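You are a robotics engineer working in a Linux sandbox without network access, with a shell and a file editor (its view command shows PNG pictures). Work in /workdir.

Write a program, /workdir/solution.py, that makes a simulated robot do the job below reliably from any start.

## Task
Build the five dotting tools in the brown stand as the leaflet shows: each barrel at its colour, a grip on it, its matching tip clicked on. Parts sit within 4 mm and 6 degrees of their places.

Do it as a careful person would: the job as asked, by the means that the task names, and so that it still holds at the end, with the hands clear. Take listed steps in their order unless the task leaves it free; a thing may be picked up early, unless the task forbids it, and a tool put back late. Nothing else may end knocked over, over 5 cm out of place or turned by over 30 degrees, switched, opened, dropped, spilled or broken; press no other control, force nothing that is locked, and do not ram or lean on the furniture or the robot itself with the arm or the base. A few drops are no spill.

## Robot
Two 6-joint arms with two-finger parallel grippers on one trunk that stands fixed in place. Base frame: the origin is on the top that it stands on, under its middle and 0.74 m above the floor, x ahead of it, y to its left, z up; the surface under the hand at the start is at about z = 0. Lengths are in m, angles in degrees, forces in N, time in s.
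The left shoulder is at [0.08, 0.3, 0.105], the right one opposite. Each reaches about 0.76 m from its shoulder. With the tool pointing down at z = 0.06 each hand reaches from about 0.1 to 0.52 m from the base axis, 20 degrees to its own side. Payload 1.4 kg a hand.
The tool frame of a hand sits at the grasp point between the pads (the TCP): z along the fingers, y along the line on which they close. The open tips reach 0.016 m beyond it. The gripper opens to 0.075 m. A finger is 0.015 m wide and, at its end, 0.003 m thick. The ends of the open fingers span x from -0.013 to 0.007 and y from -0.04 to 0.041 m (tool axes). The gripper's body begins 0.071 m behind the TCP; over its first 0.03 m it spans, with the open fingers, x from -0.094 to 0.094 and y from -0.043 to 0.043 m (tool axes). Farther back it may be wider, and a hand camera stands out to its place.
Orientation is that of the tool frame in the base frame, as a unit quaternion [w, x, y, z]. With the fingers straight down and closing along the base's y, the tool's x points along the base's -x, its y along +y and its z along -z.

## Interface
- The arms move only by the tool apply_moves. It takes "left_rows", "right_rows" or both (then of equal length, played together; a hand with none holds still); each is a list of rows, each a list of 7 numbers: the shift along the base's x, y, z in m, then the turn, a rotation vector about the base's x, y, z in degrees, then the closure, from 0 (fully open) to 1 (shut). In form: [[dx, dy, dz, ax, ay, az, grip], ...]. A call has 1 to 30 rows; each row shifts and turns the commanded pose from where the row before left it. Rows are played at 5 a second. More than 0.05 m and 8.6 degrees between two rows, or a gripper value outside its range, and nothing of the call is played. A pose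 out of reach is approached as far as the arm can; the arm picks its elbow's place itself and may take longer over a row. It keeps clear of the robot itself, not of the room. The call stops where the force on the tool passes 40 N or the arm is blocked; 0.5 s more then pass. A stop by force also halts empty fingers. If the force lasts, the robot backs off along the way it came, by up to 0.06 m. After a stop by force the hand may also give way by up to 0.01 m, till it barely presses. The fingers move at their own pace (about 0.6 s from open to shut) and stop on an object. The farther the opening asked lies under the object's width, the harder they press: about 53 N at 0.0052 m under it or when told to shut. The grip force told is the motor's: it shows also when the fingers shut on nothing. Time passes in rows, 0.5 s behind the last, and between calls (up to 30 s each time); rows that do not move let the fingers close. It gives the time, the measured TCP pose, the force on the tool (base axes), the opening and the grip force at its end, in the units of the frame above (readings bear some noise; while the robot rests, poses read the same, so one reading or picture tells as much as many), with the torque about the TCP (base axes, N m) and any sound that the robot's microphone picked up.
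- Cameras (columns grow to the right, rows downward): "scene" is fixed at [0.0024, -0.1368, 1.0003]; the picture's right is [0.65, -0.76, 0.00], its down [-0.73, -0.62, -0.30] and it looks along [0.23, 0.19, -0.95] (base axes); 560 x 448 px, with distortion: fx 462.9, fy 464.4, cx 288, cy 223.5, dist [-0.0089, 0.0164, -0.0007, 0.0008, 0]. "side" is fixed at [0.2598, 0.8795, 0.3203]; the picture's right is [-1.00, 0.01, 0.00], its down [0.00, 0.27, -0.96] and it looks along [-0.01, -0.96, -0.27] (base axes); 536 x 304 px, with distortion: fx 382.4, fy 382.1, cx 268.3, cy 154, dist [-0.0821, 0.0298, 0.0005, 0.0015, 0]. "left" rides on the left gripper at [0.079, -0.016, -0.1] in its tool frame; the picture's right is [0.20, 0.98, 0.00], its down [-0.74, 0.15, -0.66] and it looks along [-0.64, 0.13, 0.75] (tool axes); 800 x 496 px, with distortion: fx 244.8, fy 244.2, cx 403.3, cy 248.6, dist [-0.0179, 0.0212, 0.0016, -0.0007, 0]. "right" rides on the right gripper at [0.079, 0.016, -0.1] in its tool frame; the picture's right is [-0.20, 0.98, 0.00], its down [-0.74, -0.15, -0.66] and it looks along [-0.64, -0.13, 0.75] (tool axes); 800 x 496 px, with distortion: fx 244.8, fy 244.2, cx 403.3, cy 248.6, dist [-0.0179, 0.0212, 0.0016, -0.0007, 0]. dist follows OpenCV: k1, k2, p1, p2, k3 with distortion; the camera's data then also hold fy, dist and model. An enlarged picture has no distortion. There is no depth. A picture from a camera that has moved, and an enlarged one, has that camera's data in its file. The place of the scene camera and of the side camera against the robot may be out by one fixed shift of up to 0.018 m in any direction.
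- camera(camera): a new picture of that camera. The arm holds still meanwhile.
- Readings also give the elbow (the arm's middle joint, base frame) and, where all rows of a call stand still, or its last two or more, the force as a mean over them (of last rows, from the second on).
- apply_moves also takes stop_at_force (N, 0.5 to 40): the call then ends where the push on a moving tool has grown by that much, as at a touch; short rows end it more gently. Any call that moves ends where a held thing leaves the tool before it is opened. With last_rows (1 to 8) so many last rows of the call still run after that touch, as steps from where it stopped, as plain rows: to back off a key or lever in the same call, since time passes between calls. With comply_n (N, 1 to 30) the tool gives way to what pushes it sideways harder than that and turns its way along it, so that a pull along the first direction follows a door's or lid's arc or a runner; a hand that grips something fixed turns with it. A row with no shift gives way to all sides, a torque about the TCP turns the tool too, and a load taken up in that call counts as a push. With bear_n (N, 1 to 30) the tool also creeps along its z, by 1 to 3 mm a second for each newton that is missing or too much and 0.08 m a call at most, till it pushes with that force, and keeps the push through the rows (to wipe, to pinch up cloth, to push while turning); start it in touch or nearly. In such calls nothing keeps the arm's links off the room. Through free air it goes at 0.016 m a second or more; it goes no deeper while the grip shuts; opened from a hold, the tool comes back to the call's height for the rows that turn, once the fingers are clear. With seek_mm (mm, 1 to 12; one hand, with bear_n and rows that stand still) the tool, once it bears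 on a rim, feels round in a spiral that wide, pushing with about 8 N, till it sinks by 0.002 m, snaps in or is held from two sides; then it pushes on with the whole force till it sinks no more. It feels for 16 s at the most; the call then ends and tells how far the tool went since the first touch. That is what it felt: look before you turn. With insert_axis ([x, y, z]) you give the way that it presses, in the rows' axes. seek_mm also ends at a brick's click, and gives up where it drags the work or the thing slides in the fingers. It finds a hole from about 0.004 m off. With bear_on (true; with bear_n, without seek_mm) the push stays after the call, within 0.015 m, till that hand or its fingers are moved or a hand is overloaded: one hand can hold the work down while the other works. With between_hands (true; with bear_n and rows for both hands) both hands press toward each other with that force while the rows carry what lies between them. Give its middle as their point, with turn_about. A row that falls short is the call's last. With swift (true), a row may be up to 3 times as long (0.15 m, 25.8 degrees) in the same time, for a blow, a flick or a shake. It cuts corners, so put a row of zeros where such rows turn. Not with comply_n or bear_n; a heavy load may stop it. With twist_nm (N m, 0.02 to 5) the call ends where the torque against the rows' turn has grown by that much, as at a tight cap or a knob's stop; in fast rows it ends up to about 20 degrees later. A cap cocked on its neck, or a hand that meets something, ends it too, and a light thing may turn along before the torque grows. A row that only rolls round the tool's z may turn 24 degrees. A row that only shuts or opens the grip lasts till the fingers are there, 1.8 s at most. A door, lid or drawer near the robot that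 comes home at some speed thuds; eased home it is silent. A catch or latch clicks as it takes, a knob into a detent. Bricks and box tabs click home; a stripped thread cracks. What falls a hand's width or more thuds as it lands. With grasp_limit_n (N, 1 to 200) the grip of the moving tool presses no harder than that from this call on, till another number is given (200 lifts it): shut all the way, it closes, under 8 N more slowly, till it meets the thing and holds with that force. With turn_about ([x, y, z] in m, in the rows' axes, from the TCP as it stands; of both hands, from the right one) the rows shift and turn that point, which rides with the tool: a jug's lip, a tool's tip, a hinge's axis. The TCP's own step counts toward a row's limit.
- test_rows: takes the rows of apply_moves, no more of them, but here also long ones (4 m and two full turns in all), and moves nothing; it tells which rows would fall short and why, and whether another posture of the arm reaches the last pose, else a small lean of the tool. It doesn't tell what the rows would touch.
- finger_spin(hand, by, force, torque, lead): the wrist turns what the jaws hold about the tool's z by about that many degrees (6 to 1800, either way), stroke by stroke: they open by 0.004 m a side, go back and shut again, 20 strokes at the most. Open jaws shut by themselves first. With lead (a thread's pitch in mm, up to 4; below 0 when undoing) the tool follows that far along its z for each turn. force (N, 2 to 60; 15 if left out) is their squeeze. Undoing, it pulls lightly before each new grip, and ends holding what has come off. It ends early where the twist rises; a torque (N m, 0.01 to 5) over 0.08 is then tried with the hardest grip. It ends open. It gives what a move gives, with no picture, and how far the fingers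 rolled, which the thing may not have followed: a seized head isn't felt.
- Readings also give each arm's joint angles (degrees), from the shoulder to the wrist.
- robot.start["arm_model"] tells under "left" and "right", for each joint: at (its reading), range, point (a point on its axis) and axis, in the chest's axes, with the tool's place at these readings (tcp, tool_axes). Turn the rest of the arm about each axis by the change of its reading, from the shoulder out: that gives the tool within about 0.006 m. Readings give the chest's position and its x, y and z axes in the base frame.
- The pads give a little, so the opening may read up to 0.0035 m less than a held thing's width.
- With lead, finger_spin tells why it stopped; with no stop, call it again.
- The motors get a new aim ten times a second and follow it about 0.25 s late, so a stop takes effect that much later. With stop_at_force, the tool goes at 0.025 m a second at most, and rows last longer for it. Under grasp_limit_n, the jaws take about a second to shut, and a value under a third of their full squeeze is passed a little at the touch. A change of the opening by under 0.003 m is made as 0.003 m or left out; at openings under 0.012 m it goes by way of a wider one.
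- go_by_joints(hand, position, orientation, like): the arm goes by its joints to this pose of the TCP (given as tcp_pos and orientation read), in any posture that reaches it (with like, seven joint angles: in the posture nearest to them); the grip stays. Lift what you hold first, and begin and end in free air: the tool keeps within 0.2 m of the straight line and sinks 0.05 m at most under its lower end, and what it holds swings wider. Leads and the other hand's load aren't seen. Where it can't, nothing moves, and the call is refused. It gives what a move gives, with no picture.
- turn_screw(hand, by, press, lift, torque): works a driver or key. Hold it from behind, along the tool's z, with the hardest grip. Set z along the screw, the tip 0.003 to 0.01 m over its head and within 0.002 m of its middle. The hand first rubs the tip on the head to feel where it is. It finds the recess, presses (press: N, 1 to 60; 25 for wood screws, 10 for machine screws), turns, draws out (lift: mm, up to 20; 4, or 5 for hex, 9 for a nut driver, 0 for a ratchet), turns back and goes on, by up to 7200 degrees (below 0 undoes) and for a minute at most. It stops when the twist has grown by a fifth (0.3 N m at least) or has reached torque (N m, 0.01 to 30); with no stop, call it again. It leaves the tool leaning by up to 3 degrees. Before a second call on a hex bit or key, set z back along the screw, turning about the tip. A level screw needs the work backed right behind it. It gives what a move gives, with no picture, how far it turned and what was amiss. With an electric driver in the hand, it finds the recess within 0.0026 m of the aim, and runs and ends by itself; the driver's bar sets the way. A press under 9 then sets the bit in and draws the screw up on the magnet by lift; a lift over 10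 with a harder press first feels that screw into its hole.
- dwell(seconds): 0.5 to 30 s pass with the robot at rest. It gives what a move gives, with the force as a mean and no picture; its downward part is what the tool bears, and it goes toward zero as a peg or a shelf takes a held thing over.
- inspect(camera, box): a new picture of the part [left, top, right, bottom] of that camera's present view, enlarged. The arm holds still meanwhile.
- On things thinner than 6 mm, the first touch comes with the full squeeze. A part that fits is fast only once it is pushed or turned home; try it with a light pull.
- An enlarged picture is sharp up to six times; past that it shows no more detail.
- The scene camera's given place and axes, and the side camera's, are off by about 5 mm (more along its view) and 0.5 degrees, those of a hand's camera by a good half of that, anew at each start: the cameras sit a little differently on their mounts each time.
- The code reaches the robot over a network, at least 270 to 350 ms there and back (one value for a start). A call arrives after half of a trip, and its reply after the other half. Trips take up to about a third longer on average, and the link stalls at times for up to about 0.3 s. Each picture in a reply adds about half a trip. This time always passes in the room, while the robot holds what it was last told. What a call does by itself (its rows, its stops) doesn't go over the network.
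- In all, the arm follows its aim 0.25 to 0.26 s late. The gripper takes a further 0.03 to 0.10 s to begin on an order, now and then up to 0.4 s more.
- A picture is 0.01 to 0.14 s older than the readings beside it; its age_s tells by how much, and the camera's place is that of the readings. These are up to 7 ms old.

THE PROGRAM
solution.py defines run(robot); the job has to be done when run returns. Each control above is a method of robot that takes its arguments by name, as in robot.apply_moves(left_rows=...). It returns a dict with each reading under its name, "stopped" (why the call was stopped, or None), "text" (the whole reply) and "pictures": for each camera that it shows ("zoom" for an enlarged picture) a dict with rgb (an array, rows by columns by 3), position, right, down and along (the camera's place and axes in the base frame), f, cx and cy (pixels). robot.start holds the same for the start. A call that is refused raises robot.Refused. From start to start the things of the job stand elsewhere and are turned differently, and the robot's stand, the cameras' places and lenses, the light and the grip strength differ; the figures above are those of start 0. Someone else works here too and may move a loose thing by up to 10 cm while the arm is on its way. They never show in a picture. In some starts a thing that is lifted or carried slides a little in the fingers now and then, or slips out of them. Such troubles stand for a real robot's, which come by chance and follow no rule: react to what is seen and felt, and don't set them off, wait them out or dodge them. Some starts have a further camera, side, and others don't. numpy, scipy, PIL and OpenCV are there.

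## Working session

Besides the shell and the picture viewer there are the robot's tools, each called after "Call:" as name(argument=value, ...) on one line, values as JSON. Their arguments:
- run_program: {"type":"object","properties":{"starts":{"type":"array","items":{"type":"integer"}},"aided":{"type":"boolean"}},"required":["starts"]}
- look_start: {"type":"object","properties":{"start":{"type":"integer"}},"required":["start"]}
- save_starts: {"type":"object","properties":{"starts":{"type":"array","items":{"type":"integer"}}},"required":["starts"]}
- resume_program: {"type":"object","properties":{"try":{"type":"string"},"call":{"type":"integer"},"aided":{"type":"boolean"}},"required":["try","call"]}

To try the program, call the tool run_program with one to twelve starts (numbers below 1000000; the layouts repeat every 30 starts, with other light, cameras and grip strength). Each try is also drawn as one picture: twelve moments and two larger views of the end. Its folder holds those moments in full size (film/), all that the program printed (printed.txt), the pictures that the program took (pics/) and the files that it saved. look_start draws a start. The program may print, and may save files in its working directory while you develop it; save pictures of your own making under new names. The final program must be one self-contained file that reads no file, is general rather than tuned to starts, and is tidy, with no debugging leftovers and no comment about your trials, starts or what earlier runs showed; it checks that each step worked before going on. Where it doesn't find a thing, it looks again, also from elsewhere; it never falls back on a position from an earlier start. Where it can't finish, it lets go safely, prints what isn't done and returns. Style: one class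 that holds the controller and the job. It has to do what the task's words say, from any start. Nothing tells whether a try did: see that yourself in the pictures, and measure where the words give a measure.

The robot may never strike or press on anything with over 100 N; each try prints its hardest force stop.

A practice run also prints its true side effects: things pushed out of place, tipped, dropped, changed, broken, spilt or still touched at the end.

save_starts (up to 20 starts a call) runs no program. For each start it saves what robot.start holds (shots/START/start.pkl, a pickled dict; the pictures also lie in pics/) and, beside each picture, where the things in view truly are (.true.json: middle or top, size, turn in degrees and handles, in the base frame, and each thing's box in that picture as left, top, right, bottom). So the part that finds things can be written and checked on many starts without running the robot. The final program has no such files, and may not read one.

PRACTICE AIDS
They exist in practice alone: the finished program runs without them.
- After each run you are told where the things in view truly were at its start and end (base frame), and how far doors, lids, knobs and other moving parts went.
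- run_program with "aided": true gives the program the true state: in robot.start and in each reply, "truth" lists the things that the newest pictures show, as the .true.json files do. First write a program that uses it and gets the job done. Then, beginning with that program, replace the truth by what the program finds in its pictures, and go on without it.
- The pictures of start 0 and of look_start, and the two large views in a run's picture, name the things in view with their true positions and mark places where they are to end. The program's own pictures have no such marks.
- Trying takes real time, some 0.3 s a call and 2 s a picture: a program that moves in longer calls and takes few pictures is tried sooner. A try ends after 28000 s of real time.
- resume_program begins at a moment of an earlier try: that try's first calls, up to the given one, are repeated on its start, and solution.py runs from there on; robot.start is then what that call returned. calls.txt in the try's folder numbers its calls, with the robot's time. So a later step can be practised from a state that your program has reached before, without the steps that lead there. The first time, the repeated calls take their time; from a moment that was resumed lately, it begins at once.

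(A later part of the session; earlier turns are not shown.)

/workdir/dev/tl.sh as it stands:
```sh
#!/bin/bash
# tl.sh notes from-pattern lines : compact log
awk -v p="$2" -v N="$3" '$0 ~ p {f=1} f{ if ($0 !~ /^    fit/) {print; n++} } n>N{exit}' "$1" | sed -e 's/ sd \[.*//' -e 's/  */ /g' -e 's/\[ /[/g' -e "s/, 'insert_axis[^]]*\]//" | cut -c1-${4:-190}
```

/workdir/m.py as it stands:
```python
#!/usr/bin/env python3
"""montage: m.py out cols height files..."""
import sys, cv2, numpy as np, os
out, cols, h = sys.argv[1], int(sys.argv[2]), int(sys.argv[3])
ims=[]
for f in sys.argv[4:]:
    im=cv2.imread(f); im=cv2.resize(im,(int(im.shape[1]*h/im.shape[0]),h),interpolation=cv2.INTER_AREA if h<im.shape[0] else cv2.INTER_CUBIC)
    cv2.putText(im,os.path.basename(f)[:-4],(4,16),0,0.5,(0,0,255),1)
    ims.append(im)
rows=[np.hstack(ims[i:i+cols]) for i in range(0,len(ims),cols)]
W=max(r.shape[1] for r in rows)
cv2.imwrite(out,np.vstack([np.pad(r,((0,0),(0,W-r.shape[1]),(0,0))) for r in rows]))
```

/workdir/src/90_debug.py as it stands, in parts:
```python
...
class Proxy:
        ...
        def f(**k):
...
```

```bash
cd /workdir && dev/tl.sh runs/017_start2/notes.txt "TAKE right white grip . 345.29" 14; echo; dev/tl.sh runs/017_start2/notes.txt "TAKE left yellow barrel" 88 150
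```

```text
TAKE right white grip [345.29 -320.75 7.13] [-0.1 0.99 -0.03] cost 2.29 grasp pitch 60 direct
 #450 t=597.9 r n=20 d=[31.8 -385.5 -104.4] w=[17.1 60.6 -124.9] g=0.65 p [346.3 -329.1 73.6] F [2.8, -1.2, 0.5] o 0.0259 0.0 
 detect pic 451 grt:0.83 ret:0.66 put:0.85 blt:0.95 yet:0.93 whg:0.71
SETBACK the white grip does not lie as it did
 #452 t=600.1 r n=1 d=[0. 0. 0.] w=[0. 0. 0.] g=0.00 p [346.3 -328.7 73.9] F [0.1, 0.3, -0.4] o 0.0749 0.0 
 detect pic 453 whg:0.88 grt:0.83 ret:0.66 put:0.85 blt:0.95 yet:0.93 whg:0.71
ADVANCE grip purple call 453
TAKE right white grip [347.65 -321.31 6.78] [-0.11 0.99 0.01] cost 2.53 grasp pitch 60 direct
 #454 t=602.8 r n=1 d=[0. 0. 0.] w=[0. 0. 0.] g=0.65 p [346.3 -328.5 73.8] F [-0.2, 0.1, 0.7] o 0.0261 0.0 
 #455 t=604.0 r n=2 d=[1.5 -1.2 1.3] w=[2.3 0.2 0.6] g=0.65 p [348.8 -330.3 74.6] F [-1.6, 0.9, -0.6] o 0.0261 0.1 
 detect pic 456 grt:0.83 ret:0.66 put:0.85 blt:0.95 yet:0.93 whg:0.71
SETBACK the white grip does not lie as it did
 #457 t=606.2 r n=1 d=[0. 0. 0.] w=[0. 0. 0.] g=0.00 p [348.8 -330.1 74.7] F [0.7, 0.3, -1.1] o 0.0749 0.1 
 detect pic 458 whg:0.88 grt:0.83 ret:0.66 put:0.85 blt:0.95 yet:0.93 whg:0.71
ADVANCE grip purple call 458

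TAKE left yellow barrel [316.9 456.72 21.82] [1. -0. -0.03] cost 1.76 grasp pitch 85 direct
 #133 t=209.5 l n=14 d=[41.1 342.4 -71. ] w=[14.6 76.9 37.8] g=0.73 p [353.5 456.4 87.8] F [-3.7, -0.6, -1.4] o 0.0205 0.1 
 detect pic 134 grt:0.83 whg:0.81 ret:0.66 put:0.85 whg:0.91 whg:0.88 whg:0.74 whg:0.92 blt:0.95 yet:0.93 yeb:0.88 reb:0.92 whg:0.71
 #135 t=212.9 l n=3 d=[-2.7 -2. -34.4] w=[-0.3 -0.5 -0.4] g=0.73 {'stop_at_force': 15} p [350.2 455.1 53.5] F [0.0, -0.4, 0.2] o 0.0205 0.0 
 #137 t=215.2 l n=3 d=[1.1 -0.5 -19.7] w=[-0.3 0.4 0.1] g=0.73 {'stop_at_force': 12} p [350.4 452.9 33.6] F [0.2, 1.2, 1.7] o 0.0205 0.0 
 #138 t=216.2 l n=1 d=[0.9 1.7 0.2] w=[0.5 0.1 0.1] g=0.73 {'stop_at_force': 12} p [351.3 454.1 33.3] F [-1.6, -1.0, -1.6] o 0.0205 0.0 
 #139 t=217.5 l n=1 d=[0. 0. 0.] w=[0. 0. 0.] g=1.00 p [351.8 454.2 32.8] F [-1.0, -0.5, 0.6] o 0.0076 55.9 
 #140 t=219.1 l n=4 d=[-0.5 -0.2 54.8] w=[-0. 0. 0.] g=1.00 p [350.7 453.2 86.7] F [0.0, -0.5, -0.9] o 0.0 42.5 stopped in row 4 (left hand): the held
SETBACK the yellow barrel slipped out of the fingers
 #141 t=220.3 l n=1 d=[0. 0. 0.] w=[0. 0. 0.] g=0.65 p [350.5 453.6 86.2] F [-0.7, -0.2, -0.6] o 0.0259 0.1 
 #142 t=221.8 l n=1 d=[0. 0. 0.] w=[0. 0. 0.] g=0.00 p [350.9 453.6 86.9] F [0.2, 0.8, -0.8] o 0.0751 0.1 
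 detect pic 143 yeb:0.88 grt:0.83 whg:0.81 ret:0.66 put:0.85 whg:0.91 whg:0.88 whg:0.74 whg:0.92 blt:0.95 yet:0.93 reb:0.85 whg:0.71
ADVANCE barrel yellow call 143
TAKE left yellow barrel [317.85 455.87 22.68] [1. -0.01 -0.03] cost 1.78 grasp pitch 85 direct
 #144 t=224.8 l n=1 d=[0. 0. 0.] w=[0. 0. 0.] g=0.73 p [350.7 453.3 86.8] F [0.3, 0.7, 0.5] o 0.0209 0.1 
 #145 t=226.1 l n=2 d=[2.4 1. 0.5] w=[-0. -0.2 0.2] g=0.73 p [353.3 454.5 87. ] F [-2.3, -0.8, -0.7] o 0.0209 0.2 
 detect pic 146 yeb:0.88 grt:0.83 whg:0.81 ret:0.66 put:0.85 whg:0.91 whg:0.88 whg:0.74 whg:0.92 blt:0.95 yet:0.93 reb:0.92 whg:0.71
 #147 t=229.4 l n=3 d=[-0.4 -0.2 -33.7] w=[-0. -0.5 0.1] g=0.73 {'stop_at_force': 15} p [352.7 454. 55.3] F [0.5, -0.2, 0.9] o 0.0209 0.1 
 #149 t=231.8 l n=3 d=[0.9 0.1 -21.5] w=[0. 0.2 0. ] g=0.73 {'stop_at_force': 12} p [353. 454. 33.8] F [0.0, 0.0, 1.4] o 0.0209 0.2 
 #150 t=233.1 l n=1 d=[0. 0. 0.] w=[0. 0. 0.] g=1.00 p [352.9 454.1 32.4] F [0.5, 0.4, 0.6] o 0.0076 55.9 
 #151 t=234.7 l n=4 d=[-0.5 -0.2 54.8] w=[-0. 0. -0.] g=1.00 p [353.7 453.8 84.5] F [-0.6, -0.4, -0.3] o 0.0076 56.0 
 in hand: pitch 84.6 depth 8.3 (7.0) height 86.8 (87.0)
ADVANCE barrel yellow call 152
 #153 t=240.3 l n=20 d=[-41.9 -300. 66.1] w=[13. -88.1 -40.4] g=1.00 p [311.7 153.2 153.2] F [0.2, -1.2, -1.1] o 0.0076 55.8 
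 #154 t=242.8 r n=8 d=[36.3 192.1 -1.3] w=[6.9 -4. 49.5] g=0.00 p [387.5 117. 147.6] F [-2.0, -2.4, -0.6] o 0.0751 0.0 
 >> off [-1.1 -1.96 51.67] tilt [0.48 0.16] seat [313.56 155.43 18.35] [0.16 -0.07] sup [[0.77, 0.5], [0.87, 0.99]]
 #157 t=245.5 l n=2 d=[0.6 1.5 -19.7] w=[0.2 -0.5 -0. ] g=1.00 p [312. 155.6 133.3] F [-1.0, -0.4, 1.5] o 0.0076 56.3 
 >> off [-0.41 -0.16 31.72] tilt [-0.51 0.17] seat [313.71 156.1 18.49] [0.47 0.13] sup [[0.83, 0.92], [0.89, 0.71]]
 #160 t=248.6 l n=3 d=[0.2 -0.1 -6.8] w=[0. -0. 0.] g=1.00 p [311.8 154.6 127.1] F [-0.4, 0.8, 0.3] o 0.0076 55.9 
 >> off [-1.27 -0.9 25.16] tilt [-0.52 0.15] seat [313.96 155.94 18.28] [0.48 0.06] sup [[0.82, 0.72], [0.93, 0.88]]
 #163 t=251.2 l n=1 d=[0.1 -0. 7.7] w=[0. 0. 0.] g=1.00 p [311.7 155.3 133.9] F [0.3, 0.4, -0.3] o 0.0076 55.9 
 #164 t=252.2 l n=1 d=[2.3 0.1 0. ] w=[0.2 0.5 0. ] g=1.00 p [314.7 155.4 134. ] F [-1.1, 0.8, -0.1] o 0.0076 55.6 
 >> off [0.45 -0.74 32.32] tilt [-0.03 -0.05] seat [314.55 156.92 18.33] [0.4 0.1] sup [[0.83, 0.9], [0.89, 0.92]]
 #167 t=254.9 l n=1 d=[-0.3 0.8 -0.4] w=[-0. 0. 0.] g=1.00 p [314.6 155.6 134.1] F [-0.8, -0.8, -0.4] o 0.0076 56.0 
 >> off [0.38 -0.86 32.38] tilt [-0.03 0.02] seat [314.79 157.06 18.26] [0.38 0.09] sup [[0.84, 0.91], [0.88, 0.85]]
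 #170 t=257.5 l n=1 d=[-0.2 0.8 -0.4] w=[0. 0. 0.] g=1.00 p [313.7 157.3 133.5] F [-0.1, -1.6, -0.7] o 0.0076 56.4 
 >> off [-0.58 1.3 31.77] tilt [-0.01 -0.07] seat [314.98 157.1 18.32] [0.39 0.04] sup [[0.84, 0.89], [0.91, 0.71]]
 #173 t=260.2 l n=1 d=[0.8 -1.2 0.2] w=[-0.1 0. 0. ] g=1.00 p [314.7 156.5 133.4] F [0.3, -0.6, -0.2] o 0.0076 55.8 
 >> off [0.47 0.6 31.81] tilt [0.05 -0.04] seat [314.88 156.64 18.28] [0.38 0.02] sup [[0.8, 0.85], [0.91, 0.8]]
 #176 t=262.8 l n=1 d=[-0.4 -0.6 0.2] w=[-0. -0.1 0. ] g=1.00 p [314.8 155.3 133.8] F [-0.2, -1.6, -0.6] o 0.0076 55.9 
 >> off [0.89 -0.45 32.05] tilt [0.04 -0.01] seat [314.68 156.43 18.3 ] [0.37 0.03] sup [[0.84, 0.88], [0.88, 0.89]]
 #179 t=265.5 l n=1 d=[-0.8 0.4 -0.1] w=[-0. -0. 0.] g=1.00 p [313.6 154.8 134.1] F [0.5, 0.7, -0.3] o 0.0076 56.3 
 >> off [-0.06 -0.45 32.44] tilt [0.08 -0.05] seat [314.55 155.96 18.27] [0.38 0.02] sup [[0.81, 0.89], [0.88, 0.83]]
 #182 t=268.5 l n=3 d=[0.2 -0.1 -7.5] w=[0. -0. 0.] g=1.00 p [314.7 155.4 129.8] F [-2.8, 0.2, 3.1] o 0.0076 55.6 
 >> off [-0.4 -0.81 28.08] tilt [0.47 0.48] seat [314.38 156.37 18.17] [0.48 0.01] sup [[0.82, 0.85], [0.94, 1.0]]
 #185 t=271.1 l n=1 d=[0.1 -0. 8.4] w=[0. 0. 0.] g=1.00 p [315.1 155.5 134.6] F [-1.1, 0.8, -0.2] o 0.0076 56.2 
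 #186 t=272.1 l n=1 d=[-0.5 -0.2 -0.8] w=[-0. -1. -0.] g=1.00 p [314.4 154.6 133.1] F [0.5, -0.5, -0.9] o 0.0076 55.8 
 >> off [0.55 -0.78 31.31] tilt [0.23 0.32] seat [314.17 155.97 18.26] [0.38 -0.01] sup [[0.82, 0.86], [0.9, 1.0]]
 #189 t=274.8 l n=1 d=[-0.7 0.2 0.7] w=[0.3 -0.3 -0. ] g=1.00 p [313.7 154.5 134.1] F [1.1, -0.2, -1.0] o 0.0076 56.2 
 >> off [-0.5 -0.42 32.39] tilt [0.2 -0.04] seat [314.44 155.92 18.57] [0.38 0.01] sup [[0.83, 0.87], [0.91, 0.79]]
 #192 t=277.4 l n=1 d=[0.3 0.4 -0.4] w=[-0. -0.2 -0. ] g=1.00 p [313.9 155.3 134.2] F [-0.8, 0.4, 1.0] o 0.0076 55.6 
 >> off [0.1 -0.34 32.52] tilt [-0.25 0.22] seat [314.63 156.23 18.24] [0.4 0.01] sup [[0.82, 0.88], [0.9, 0.85]]
 #195 t=280.4 l n=3 d=[0.2 -0.1 -7.6] w=[0. -0. 0.] g=1.00 p [314.6 155.3 129.5] F [-2.6, 0.2, 4.3] o 0.0076 56.1 
 >> off [-0.58 -0.94 27.86] tilt [0.15 0.63] seat [314.41 156.54 17.85] [0.51 0.02] sup [[0.83, 0.76], [0.94, 1.0]]
 #198 t=283.0 l n=1 d=[0.1 -0. 8.5] w=[0. 0. 0.] g=1.00 p [313.2 155.7 134.5] F [1.4, -0.2, -1.8] o 0.0076 56.4 
 #199 t=284.0 l n=1 d=[2. -0.5 -0.8] w=[0. -0.6 -0. ] g=1.00 p [315.7 155. 134.9] F [-0.6, 0.2, 2.0] o 0.0076 56.0 
 >> off [0.49 -0.79 33.3 ] tilt [0.16 -0.12] seat [314.94 157.2 18.14] [0.4 0.05] sup [[0.82, 0.89], [0.84, 0.67]]
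 #202 t=286.7 l n=1 d=[-0.6 0.9 -1.3] w=[-0.1 -0.2 0. ] g=1.00 p [315.4 156.1 133. ] F [-0.4, -1.1, 0.4] o 0.0076 55.7 
 >> off [0.35 0.32 31.22] tilt [0.21 -0.13] seat [314.91 157.18 18.18] [0.4 0.01] sup [[0.83, 0.79], [0.91, 0.89]]
 #205 t=289.7 l n=3 d=[0.2 -0.1 -6.3] w=[0. -0. 0.] g=1.00 p [316.5 155.3 130.4] F [-2.5, 1.0, 4.6] o 0.0076 56.0 
 >> off [-0.01 -1.51 28.81] tilt [0.58 1.06] seat [315.2 156.59 17.82] [0.5 -0.03] sup [[0.83, 0.77], [0.89, 1.0]]
 #208 t=292.3 l n=1 d=[0.1 -0. 7.2] w=[0. 0. 0.] g=1.00 p [315.8 156.8 133.1] F [-0.4, -0.8, -0.7] o 0.0076 55.8 
SETBACK the barrel does not go onto the yellow tool
 #209 t=294.0 l n=4 d=[-0. 0.2 55. ] w=[0. 0. 0.] g=1.00 p [315.9 155.8 188.8] F [0.0, 0.7, -0.8] o 0.0076 55.9 
ADVANCE barrel yellow call 209
 #210 t=300.4 l n=24 d=[51. 170.1 -113.3] w=[49.9 116.8 -21.2] g=1.00 p [366.5 326.8 75.6] F [-0.3, -0.3, 0.4] o 0.0076 55.7 
 #211 t=301.8 l n=3 d=[0.8 -1. -43. ] w=[0. 0.4 -0.1] g=1.00 p [367.7 325.8 32.4] F [-0.1, 0.6, 1.1] o 0.0076 55.7 
 #212 t=303.2 l n=3 d=[-0.3 0. -11.8] w=[-0.2 0. -0.1] g=1.00 {'stop_at_force': 10} p [367.9 328.6 23.2] F [-0.7, -0.6, 5.3] o 0.0076 55.8 
 #213 t=304.5 l n=1 d=[0. 0. 0.] w=[0. 0. 0.] g=0.73 p [367.2 327.9 22.4] F [-1.4, -0.2, 3.5] o 0.0205 0.1 
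 #214 t=306.1 l n=4 d=[-0.5 0. 54.9] w=[0. 0. -0.] g=0.73 p [366.5 327.9 74.8] F [-0.7, -1.1, -0.5] o 0.0205 0.1 
ADVANCE barrel yellow call 214
TAKE left yellow barrel [364.15 360.89 17.13] [0. -1. -0.01] cost 1.51 grasp pitch 78 direct
 #215 t=307.9 l n=3 d=[0.1 -0.8 5.6] w=[11. -0.3 -0.6] g=0.73 p [367.4 324.9 81.4] F [0.3, 0.1, -0.5] o 0.0205 0.0 
 detect pic 216 yeb:0.92 grt:0.83 whg:0.81 ret:0.66 put:0.85 whg:0.91 whg:0.88 whg:0.74 whg:0.92 blt:0.95 yet:0.93 reb:0.94 whg:0.71
 #217 t=310.9 l n=5 d=[-1.6 2.8 -2.3] w=[-1.8 -0.3 -19.8] g=0.73 p [364.9 327.8 78.7] F [4.1, -0.1, 0.6] o 0.0205 0.0 
 #218 t=313.1 l n=3 d=[1.1 -0.2 -34.5] w=[-0.1 -0.2 -0.4] g=0.73 {'stop_at_force': 15} p [366.2 327.9 45.7] F [0.7, -0.6, 1.0] o 0.0205 0.2 
 #220 t=315.7 l n=4 d=[0.3 0.6 -24.4] w=[0.8 -0.3 0.4] g=0.73 {'stop_at_force': 12} p [367.4 328.3 22.2] F [-0.9, -1.1, 4.0] o 0.0205 0.0 
 #221 t=316.7 l n=1 d=[-0.9 0.2 -0.9] w=[-0. 0.2 0.1] g=0.73 {'stop_at_force': 12} p [367.2 329. 22. ] F [2.4, -3.1, 7.4] o 0.0205 0.1 
 #222 t=317.9 l n=1 d=[0. 0. 0.] w=[0. 0. 0.] g=1.00 p [364.1 330.6 22. ] F [0.1, -0.7, 6.4] o 0.0076 55.9 
 #223 t=319.6 l n=4 d=[-0.4 0.1 54.9] w=[0. 0. -0.] g=1.00 p [365.1 330.2 74.1] F [0.5, -0.4, -1.5] o 0.0077 56.3 
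 in hand: pitch 69.2 depth 1.7 (5.0) height 84.2 (87.0)
ADVANCE barrel yellow call 224
 #225 t=324.8 l n=18 d=[-57.5 -166.5 78.7] w=[-82. -47.4 51.6] g=1.00 p [308.7 162.3 151.8] F [-0.3, -0.6, 1.9] o 0.0077 56.0 
 #226 t=327.4 r n=8 d=[-114.4 -4.1 17.3] w=[8.2 -1.3 11.2] g=0.00 p [272.1 115. 165.5] F [2.0, 2.5, 0.0] o 0.0751 0.0 
 >> off [1.32 1.45 46.27] tilt [0.38 -0.39] seat [313.91 154.16 18.55] [0.2 0.09] sup [[0.91, 0.87], [0.81, 0.99]]
 #229 t=330.1 l n=1 d=[-1.9 -0.9 -14.3] w=[-0.4 -0.4 0. ] g=1.00 p [307. 160.6 137.3] F [1.9, 0.2, 1.5] o 0.0077 56.1 
 >> off [0.46 -0.71 32.08] tilt [0.03 0.06] seat [313.26 153.86 18.8 ] [0.18 0.07] sup [[0.88, 0.99], [0.79, 1.0]]
 #232 t=333.1 l n=1 d=[-0.5 0.6 -0.1] w=[0.1 -0. 0. ] g=1.00 p [306.9 161.2 138. ] F [0.3, -0.7, 1.7] o 0.0077 56.3 
 >> off [0.49 -0.73 32.92] tilt [-0.15 0.08] seat [313.91 154.58 18.4 ] [0.19 0.06] sup [[0.9, 0.98], [0.79, 0.97]]
```

```bash
cd /workdir && dev/tl.sh runs/017_start1/notes.txt "TAKE left red barrel" 44 150 | tail -36; dev/tl.sh runs/017_start1/notes.txt "TAKE right white grip . 365.97" 6 250;  dev/tl.sh runs/017_start0/notes.txt "TAKE right purple tip" 50 150 | tail -24
```

```text
ADVANCE barrel red call 179
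 #180 t=299.9 l n=18 d=[-28.6 -164.6 57.5] w=[-29. -84.1 -54.9] g=1.00 p [323.2 207.2 147.2] F [-1.2, -1.8, -0.2] o 0.0077 50.0 
 #181 t=303.3 r n=10 d=[-93.7 29.7 4.5] w=[1. -5.5 -42.7] g=0.00 p [290. 151.4 150.6] F [1.5, 2.3, 0.8] o 0.075 0.0 
 >> off [0.79 3.62 49.15] tilt [0.07 -0.46] seat [313.61 199.66 19.24] [0.06 -0. ] sup [[0.9, 0.0], [0.93, 0.94]]
 #184 t=306.3 l n=2 d=[-0.6 -2.8 -17.4] w=[-0.4 -0. 0. ] g=1.00 p [321.6 204. 130.4] F [-0.6, 0.7, 1.0] o 0.0077 50.4 
 >> off [-1.21 -0.7 33.06] tilt [-0.31 -0.25] seat [314.18 200.09 18.66] [0.21 0.18] sup [[0.91, 0.61], [0.91, 0.95]]
 #187 t=309.3 l n=1 d=[1.7 1. -1. ] w=[-0.3 0.3 0. ] g=1.00 p [323. 204.8 128.4] F [-1.0, -1.4, -0.3] o 0.0077 49.7 
 >> off [-1.16 -0.74 30.82] tilt [0.4 -0.03] seat [314.78 200.99 18.97] [0.19 0.17] sup [[0.89, 0.55], [0.92, 0.94]]
 #190 t=312.5 l n=1 d=[0.7 0.8 1.1] w=[-0.1 -0.4 0. ] g=1.00 p [323.7 205.3 128.5] F [-1.8, 0.2, -0.4] o 0.0077 49.7 
 >> off [-0.78 -0.72 30.86] tilt [0.49 0.02] seat [314.94 201.3 19. ] [0.17 0.17] sup [[0.89, 0.57], [0.91, 0.97]]
 #193 t=315.8 l n=1 d=[0.2 0.7 1.1] w=[0. -0.5 0. ] g=1.00 p [324.8 205.7 130.5] F [0.3, -0.3, -2.1] o 0.0077 49.9 
 >> off [1.32 -0.36 32.8 ] tilt [-0.27 0.15] seat [314.7 200.97 18.91] [0.09 0.16] sup [[0.89, 0.69], [0.88, 0.97]]
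 #196 t=318.7 l n=1 d=[-1. 0.1 -0.7] w=[0.1 0.3 -0. ] g=1.00 p [324. 206.1 130.5] F [1.8, 0.9, 0.6] o 0.0077 49.8 
 >> off [1.04 0.34 33.08] tilt [-0.5 0. ] seat [314.66 200.89 18.86] [0.12 0.19] sup [[0.91, 0.64], [0.89, 0.97]]
 #199 t=321.6 l n=1 d=[-0.4 -0.4 -1. ] w=[0. 0.5 -0. ] g=1.00 p [323.2 205.5 129.2] F [-0.9, 0.4, 0.6] o 0.0077 50.5 
 >> off [-0.63 0.74 31.57] tilt [0.23 -0.05] seat [314.53 200.11 18.88] [0.2 0.13] sup [[0.9, 0.59], [0.91, 0.98]]
 #202 t=324.6 l n=1 d=[0.4 -0.6 0.3] w=[-0.1 -0.2 0. ] g=1.00 p [323.2 205.5 129.2] F [-1.3, -0.1, -1.1] o 0.0077 50.4 
 >> off [-0.64 0.68 31.59] tilt [0.24 -0.06] seat [314.55 200.14 18.87] [0.19 0.14] sup [[0.9, 0.57], [0.9, 0.96]]
 #205 t=327.6 l n=1 d=[0.4 -0.6 0.3] w=[-0.1 -0.2 0. ] g=1.00 p [324.4 205.1 129.9] F [-0.4, 1.1, 0.4] o 0.0077 50.1 
 >> off [1.62 0.27 32.5 ] tilt [-0.38 0.14] seat [314.26 200.06 18.95] [0.14 0.11] sup [[0.91, 0.68], [0.9, 0.97]]
SETBACK the barrel could not be lined up with the red tool
 #208 t=331.1 l n=4 d=[-0.1 -0.1 55.1] w=[0. -0. -0.] g=1.00 p [323.8 204.3 184.5] F [-1.9, -1.5, -1.4] o 0.0077 50.2 
ADVANCE barrel red call 208
 #209 t=332.7 l n=3 d=[-0.8 0.1 -39.2] w=[0.2 0.4 -0.3] g=1.00 p [322.9 205. 145.9] F [-0.1, -0.2, 0.8] o 0.0077 49.6 
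 >> off [-0.76 -0.6 48.22] tilt [0.39 0.01] seat [314.78 201.28 18.92] [-0.06 -0.02] sup [[0.9, 0.0], [0.95, 0.92]]
 #212 t=335.8 l n=2 d=[0.3 0.6 -16.3] w=[-0. -0.4 0. ] g=1.00 p [323.4 205. 130.3] F [-0.2, 0.5, 1.2] o 0.0077 50.0 
 >> off [-0.74 -0.68 32.6 ] tilt [0.25 -0.15] seat [314.91 201.43 18.76] [0.16 0.17] sup [[0.9, 0.62], [0.92, 0.95]]
 #215 t=338.8 l n=1 d=[0.5 0.9 -0.6] w=[-0.2 -0.2 0. ] g=1.00 p [323.9 206.3 128.6] F [0.2, 0.1, 1.1] o 0.0077 49.7 
 >> off [0.48 0.37 31. ] tilt [-0.29 0.01] seat [314.85 201.47 18.84] [0.2 0.18] sup [[0.9, 0.55], [0.92, 0.98]]
 #218 t=341.9 l n=1 d=[-0.1 -0.4 1. ] w=[0. 0.3 -0. ] g=1.00 p [323.9 206.3 128.6] F [0.0, -1.4, -0.3] o 0.0077 50.0 
 >> off [0.49 0.45 30.94] tilt [-0.28 0.01] seat [314.86 201.41 19. ] [0.19 0.18] sup [[0.89, 0.53], [0.91, 0.98]]
 #221 t=345.1 l n=1 d=[-0.1 -0.5 1.1] w=[0. 0.3 -0. ] g=1.00 p [323.4 205.7 130.5] F [-0.4, -0.2, -1.2] o 0.0077 50.5 
 >> off [0.17 0.34 32.58] tilt [-0.06 0.09] seat [314.58 200.5 18.97] [0.15 0.14] sup [[0.9, 0.65], [0.89, 0.96]]
 #224 t=348.5 l n=3 d=[0.1 -0. -7.6] w=[-0. 0. -0.] g=1.00 p [323.3 205.6 124.3] F [0.3, 0.0, 1.1] o 0.0077 50.2 
 >> off [-0.25 0.3 26.69] tilt [0.06 0.07] seat [314.55 200.61 18.66] [0.22 0.15] sup [[0.92, 0.46], [0.9, 0.96]]
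 #227 t=352.0 l n=3 d=[0.1 -0. -14.1] w=[-0. 0. -0.] g=1.00 {'stop_at_force': 10} p [323.3 205.6 109.1] F [0.9, 0.7, 0.0] o 0.0077 50.3 
TAKE right white grip [365.97 -243. 23.73] [0. -0. 1.] cost 0.4 grasp pitch 40 direct
 #264 t=408.7 r n=17 d=[45.5 -437.4 -88.3] w=[-0.5 0.6 -49.8] g=0.65 p [363.5 -244.7 86.8] F [1.1, 0.9, 1.2] o 0.0258 0.1 
 detect pic 265 grt:0.88 ret:0.83 put:0.91 whg:1.00 whg:0.90 whg:0.97 yet:0.99 blt:0.71
SETBACK the white grip does not lie as it did
 #266 t=411.2 r n=1 d=[0. 0. 0.] w=[0. 0. 0.] g=0.00 p [364.1 -244. 87.3] F [0.0, -0.3, 0.3] o 0.075 0.0 
 #267 t=416.0 r n=19 d=[25.2 -30.5 5.8] w=[55.2 49.1 -93.1] g=0.00 p [388.8 -275.5 92.2] F [0.2, 0.8, 1.1] o 0.075 0.0 
 detect pic 268 whg:0.99 grt:0.86 ret:0.88 put:0.84 whg:1.00 whg:0.81 whg:0.97 yet:0.99 blt:0.73
 >> off [0. -0.03 5.13] tilt [-0.8 -2.09] seat [317.14 -33.07 123.09] [0.53 -0.1 ] sup [[0.84, 1.0], [0.9, 1.0]]
ADVANCE tip purple call 725
 #726 t=1030.6 r n=10 d=[5.1 5.2 8.2] w=[-43.3 35.8 -2.4] g=0.65 p [314. -37.3 208.7] F [3.2, 0.8, 1.5] o 0.0258 0.1 
 >> off [0.05 -0.08 4.12] tilt [-0.73 -2.11] seat [316.62 -33.64 123.09] [0.5 0.05] sup [[0.79, 0.87], [0.9, 0.95]]
 #729 t=1033.6 r n=3 d=[-0.8 1.1 -42.6] w=[0.1 0.6 -0. ] g=0.65 p [312.5 -35.2 165. ] F [2.1, 1.9, 1.5] o 0.0258 0.1 
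 #730 t=1035.1 r n=3 d=[1. -0.8 -13.9] w=[0.1 -0.4 0. ] g=0.65 p [313.1 -36.3 150.9] F [1.6, 1.6, 2.1] o 0.0258 0.0 
 #731 t=1036.4 r n=1 d=[0. 0. 0.] w=[0. 0. 0.] g=1.00 p [313.6 -35.9 151.6] F [-0.3, 0.5, -0.6] o 0.0127 53.8 
 >> off [-0.01 0.18 5.28] tilt [-0.88 -1.64] seat [317.72 -34.1 123.09] [0.21 -0.03] sup [[0.54, 1.0], [0.51, 1.0]]
 #734 t=1039.0 r n=1 d=[0.2 0.3 0.1] w=[-1.6 0.9 -0. ] g=1.00 p [313.7 -35.3 152.1] F [-1.8, -1.5, -0.3] o 0.0127 53.6 
 #735 t=1040.7 r n=4 d=[0. 0. 0.] w=[0. 0. 0.] g=1.00 {'bear_n': 14} p [315.6 -33.4 147. ] F [0.3, 1.1, 13.5] o 0.0127 53.0 
 #736 t=1042.3 r n=4 d=[0. 0. 0.] w=[0. 0. 0.] g=1.00 {'bear_n': 22} p [316. -33.4 142.2] F [0.2, -0.7, 20.3] o 0.0127 53.1 {'heard': 'snap'}
 #737 t=1044.0 r n=4 d=[0. 0. 0.] w=[0. 0. 0.] g=1.00 {'bear_n': 1} p [315.6 -33.4 144.2] F [0.5, -1.5, 5.1] o 0.0127 53.1 
 #738 t=1045.4 r n=1 d=[0. 0. 0.] w=[0. 0. 0.] g=0.65 p [315. -33.7 142.9] F [-0.8, -0.6, 0.7] o 0.0258 0.1 
 #739 t=1047.2 r n=4 d=[-0.9 -0.9 54.7] w=[-0. 0. 0.] g=0.65 p [312.4 -36.6 196.3] F [-1.3, -3.1, -1.8] o 0.0258 0.0 
 >> off [0.3 0.26 -1.88] tilt [-2.17 -2.49] seat [316.86 -34.11 123.09] [0.34 0.03] sup [[0.9, 0.9], [0.95, 1.0]]
ADVANCE tip purple call 741
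 #742 t=1050.8 r n=6 d=[1.2 -1.7 3.5] w=[0.5 -0.4 20. ] g=0.65 p [314.2 -39.1 199.4] F [0.8, 1.2, 1.1] o 0.0258 0.0 
 #743 t=1053.9 l n=9 d=[-81.8 -83.8 4. ] w=[-9.7 -17. 12.4] g=0.00 p [269.2 29.2 182.4] F [-0.4, 0.5, 0.7] o 0.075 0.1 
 >> off [0.42 0.07 -2.26] tilt [-1.96 -2.66] seat [317.81 -34.06 123.09] [0.3 0.07] sup [[0.84, 0.95], [1.0, 0.94]]
 #746 t=1057.0 r n=3 d=[1.1 1.5 -39.6] w=[0.3 0.1 0.3] g=0.65 p [315.1 -36.6 160.5] F [1.1, 2.6, 1.4] o 0.0258 0.1 
 #747 t=1058.6 r n=4 d=[0.4 -1. -15.7] w=[0.2 -0.2 -0.3] g=0.65 p [315.6 -37.5 144.8] F [-0.7, 0.1, 1.3] o 0.0258 0.1 
 #748 t=1059.8 r n=1 d=[0. 0. 0.] w=[0. 0. 0.] g=1.00 p [315.4 -37.5 144.9] F [-0.3, 0.3, 0.3] o 0.0127 52.6 
 >> off [0.84 -0.03 -1.98] tilt [-0.46 -2.02] seat [317.97 -34.58 123.09] [0.39 0.03] sup [[0.9, 0.89], [0.4, 1.0]]
 >> off [0.74 0.08 -2.02] tilt [-0.74 -1.91] seat [318.12 -34.66 123.08] [0.62 -0.11] sup [[0.87, 0.92], [0.69, 1.0]]
```

```bash
cd /workdir && cat > dev/pic.py <<'EOF'
import sys,glob
def picfile(run,call):
    calls=[l.split() for l in open(f'/workdir/runs/{run}/calls.txt')]
    ins=[int(c[0]) for c in calls if c[-1]=='inspect']
    fs=sorted(glob.glob(f'/workdir/runs/{run}/pics/*_zoom.png'),key=lambda f:int(f.split('/')[-1].split('_')[0]))
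    ins=ins[-len(fs):]
    return fs[ins.index(call)]
if __name__=='__main__': print(' '.join(picfile(sys.argv[1],int(c)) for c in sys.argv[2:]))
EOF
python3 m.py v/a.png 2 400 $(python3 dev/pic.py 017_start1 265 268) $(python3 dev/pic.py 017_start2 451 453)
```

```text
(no output)
```

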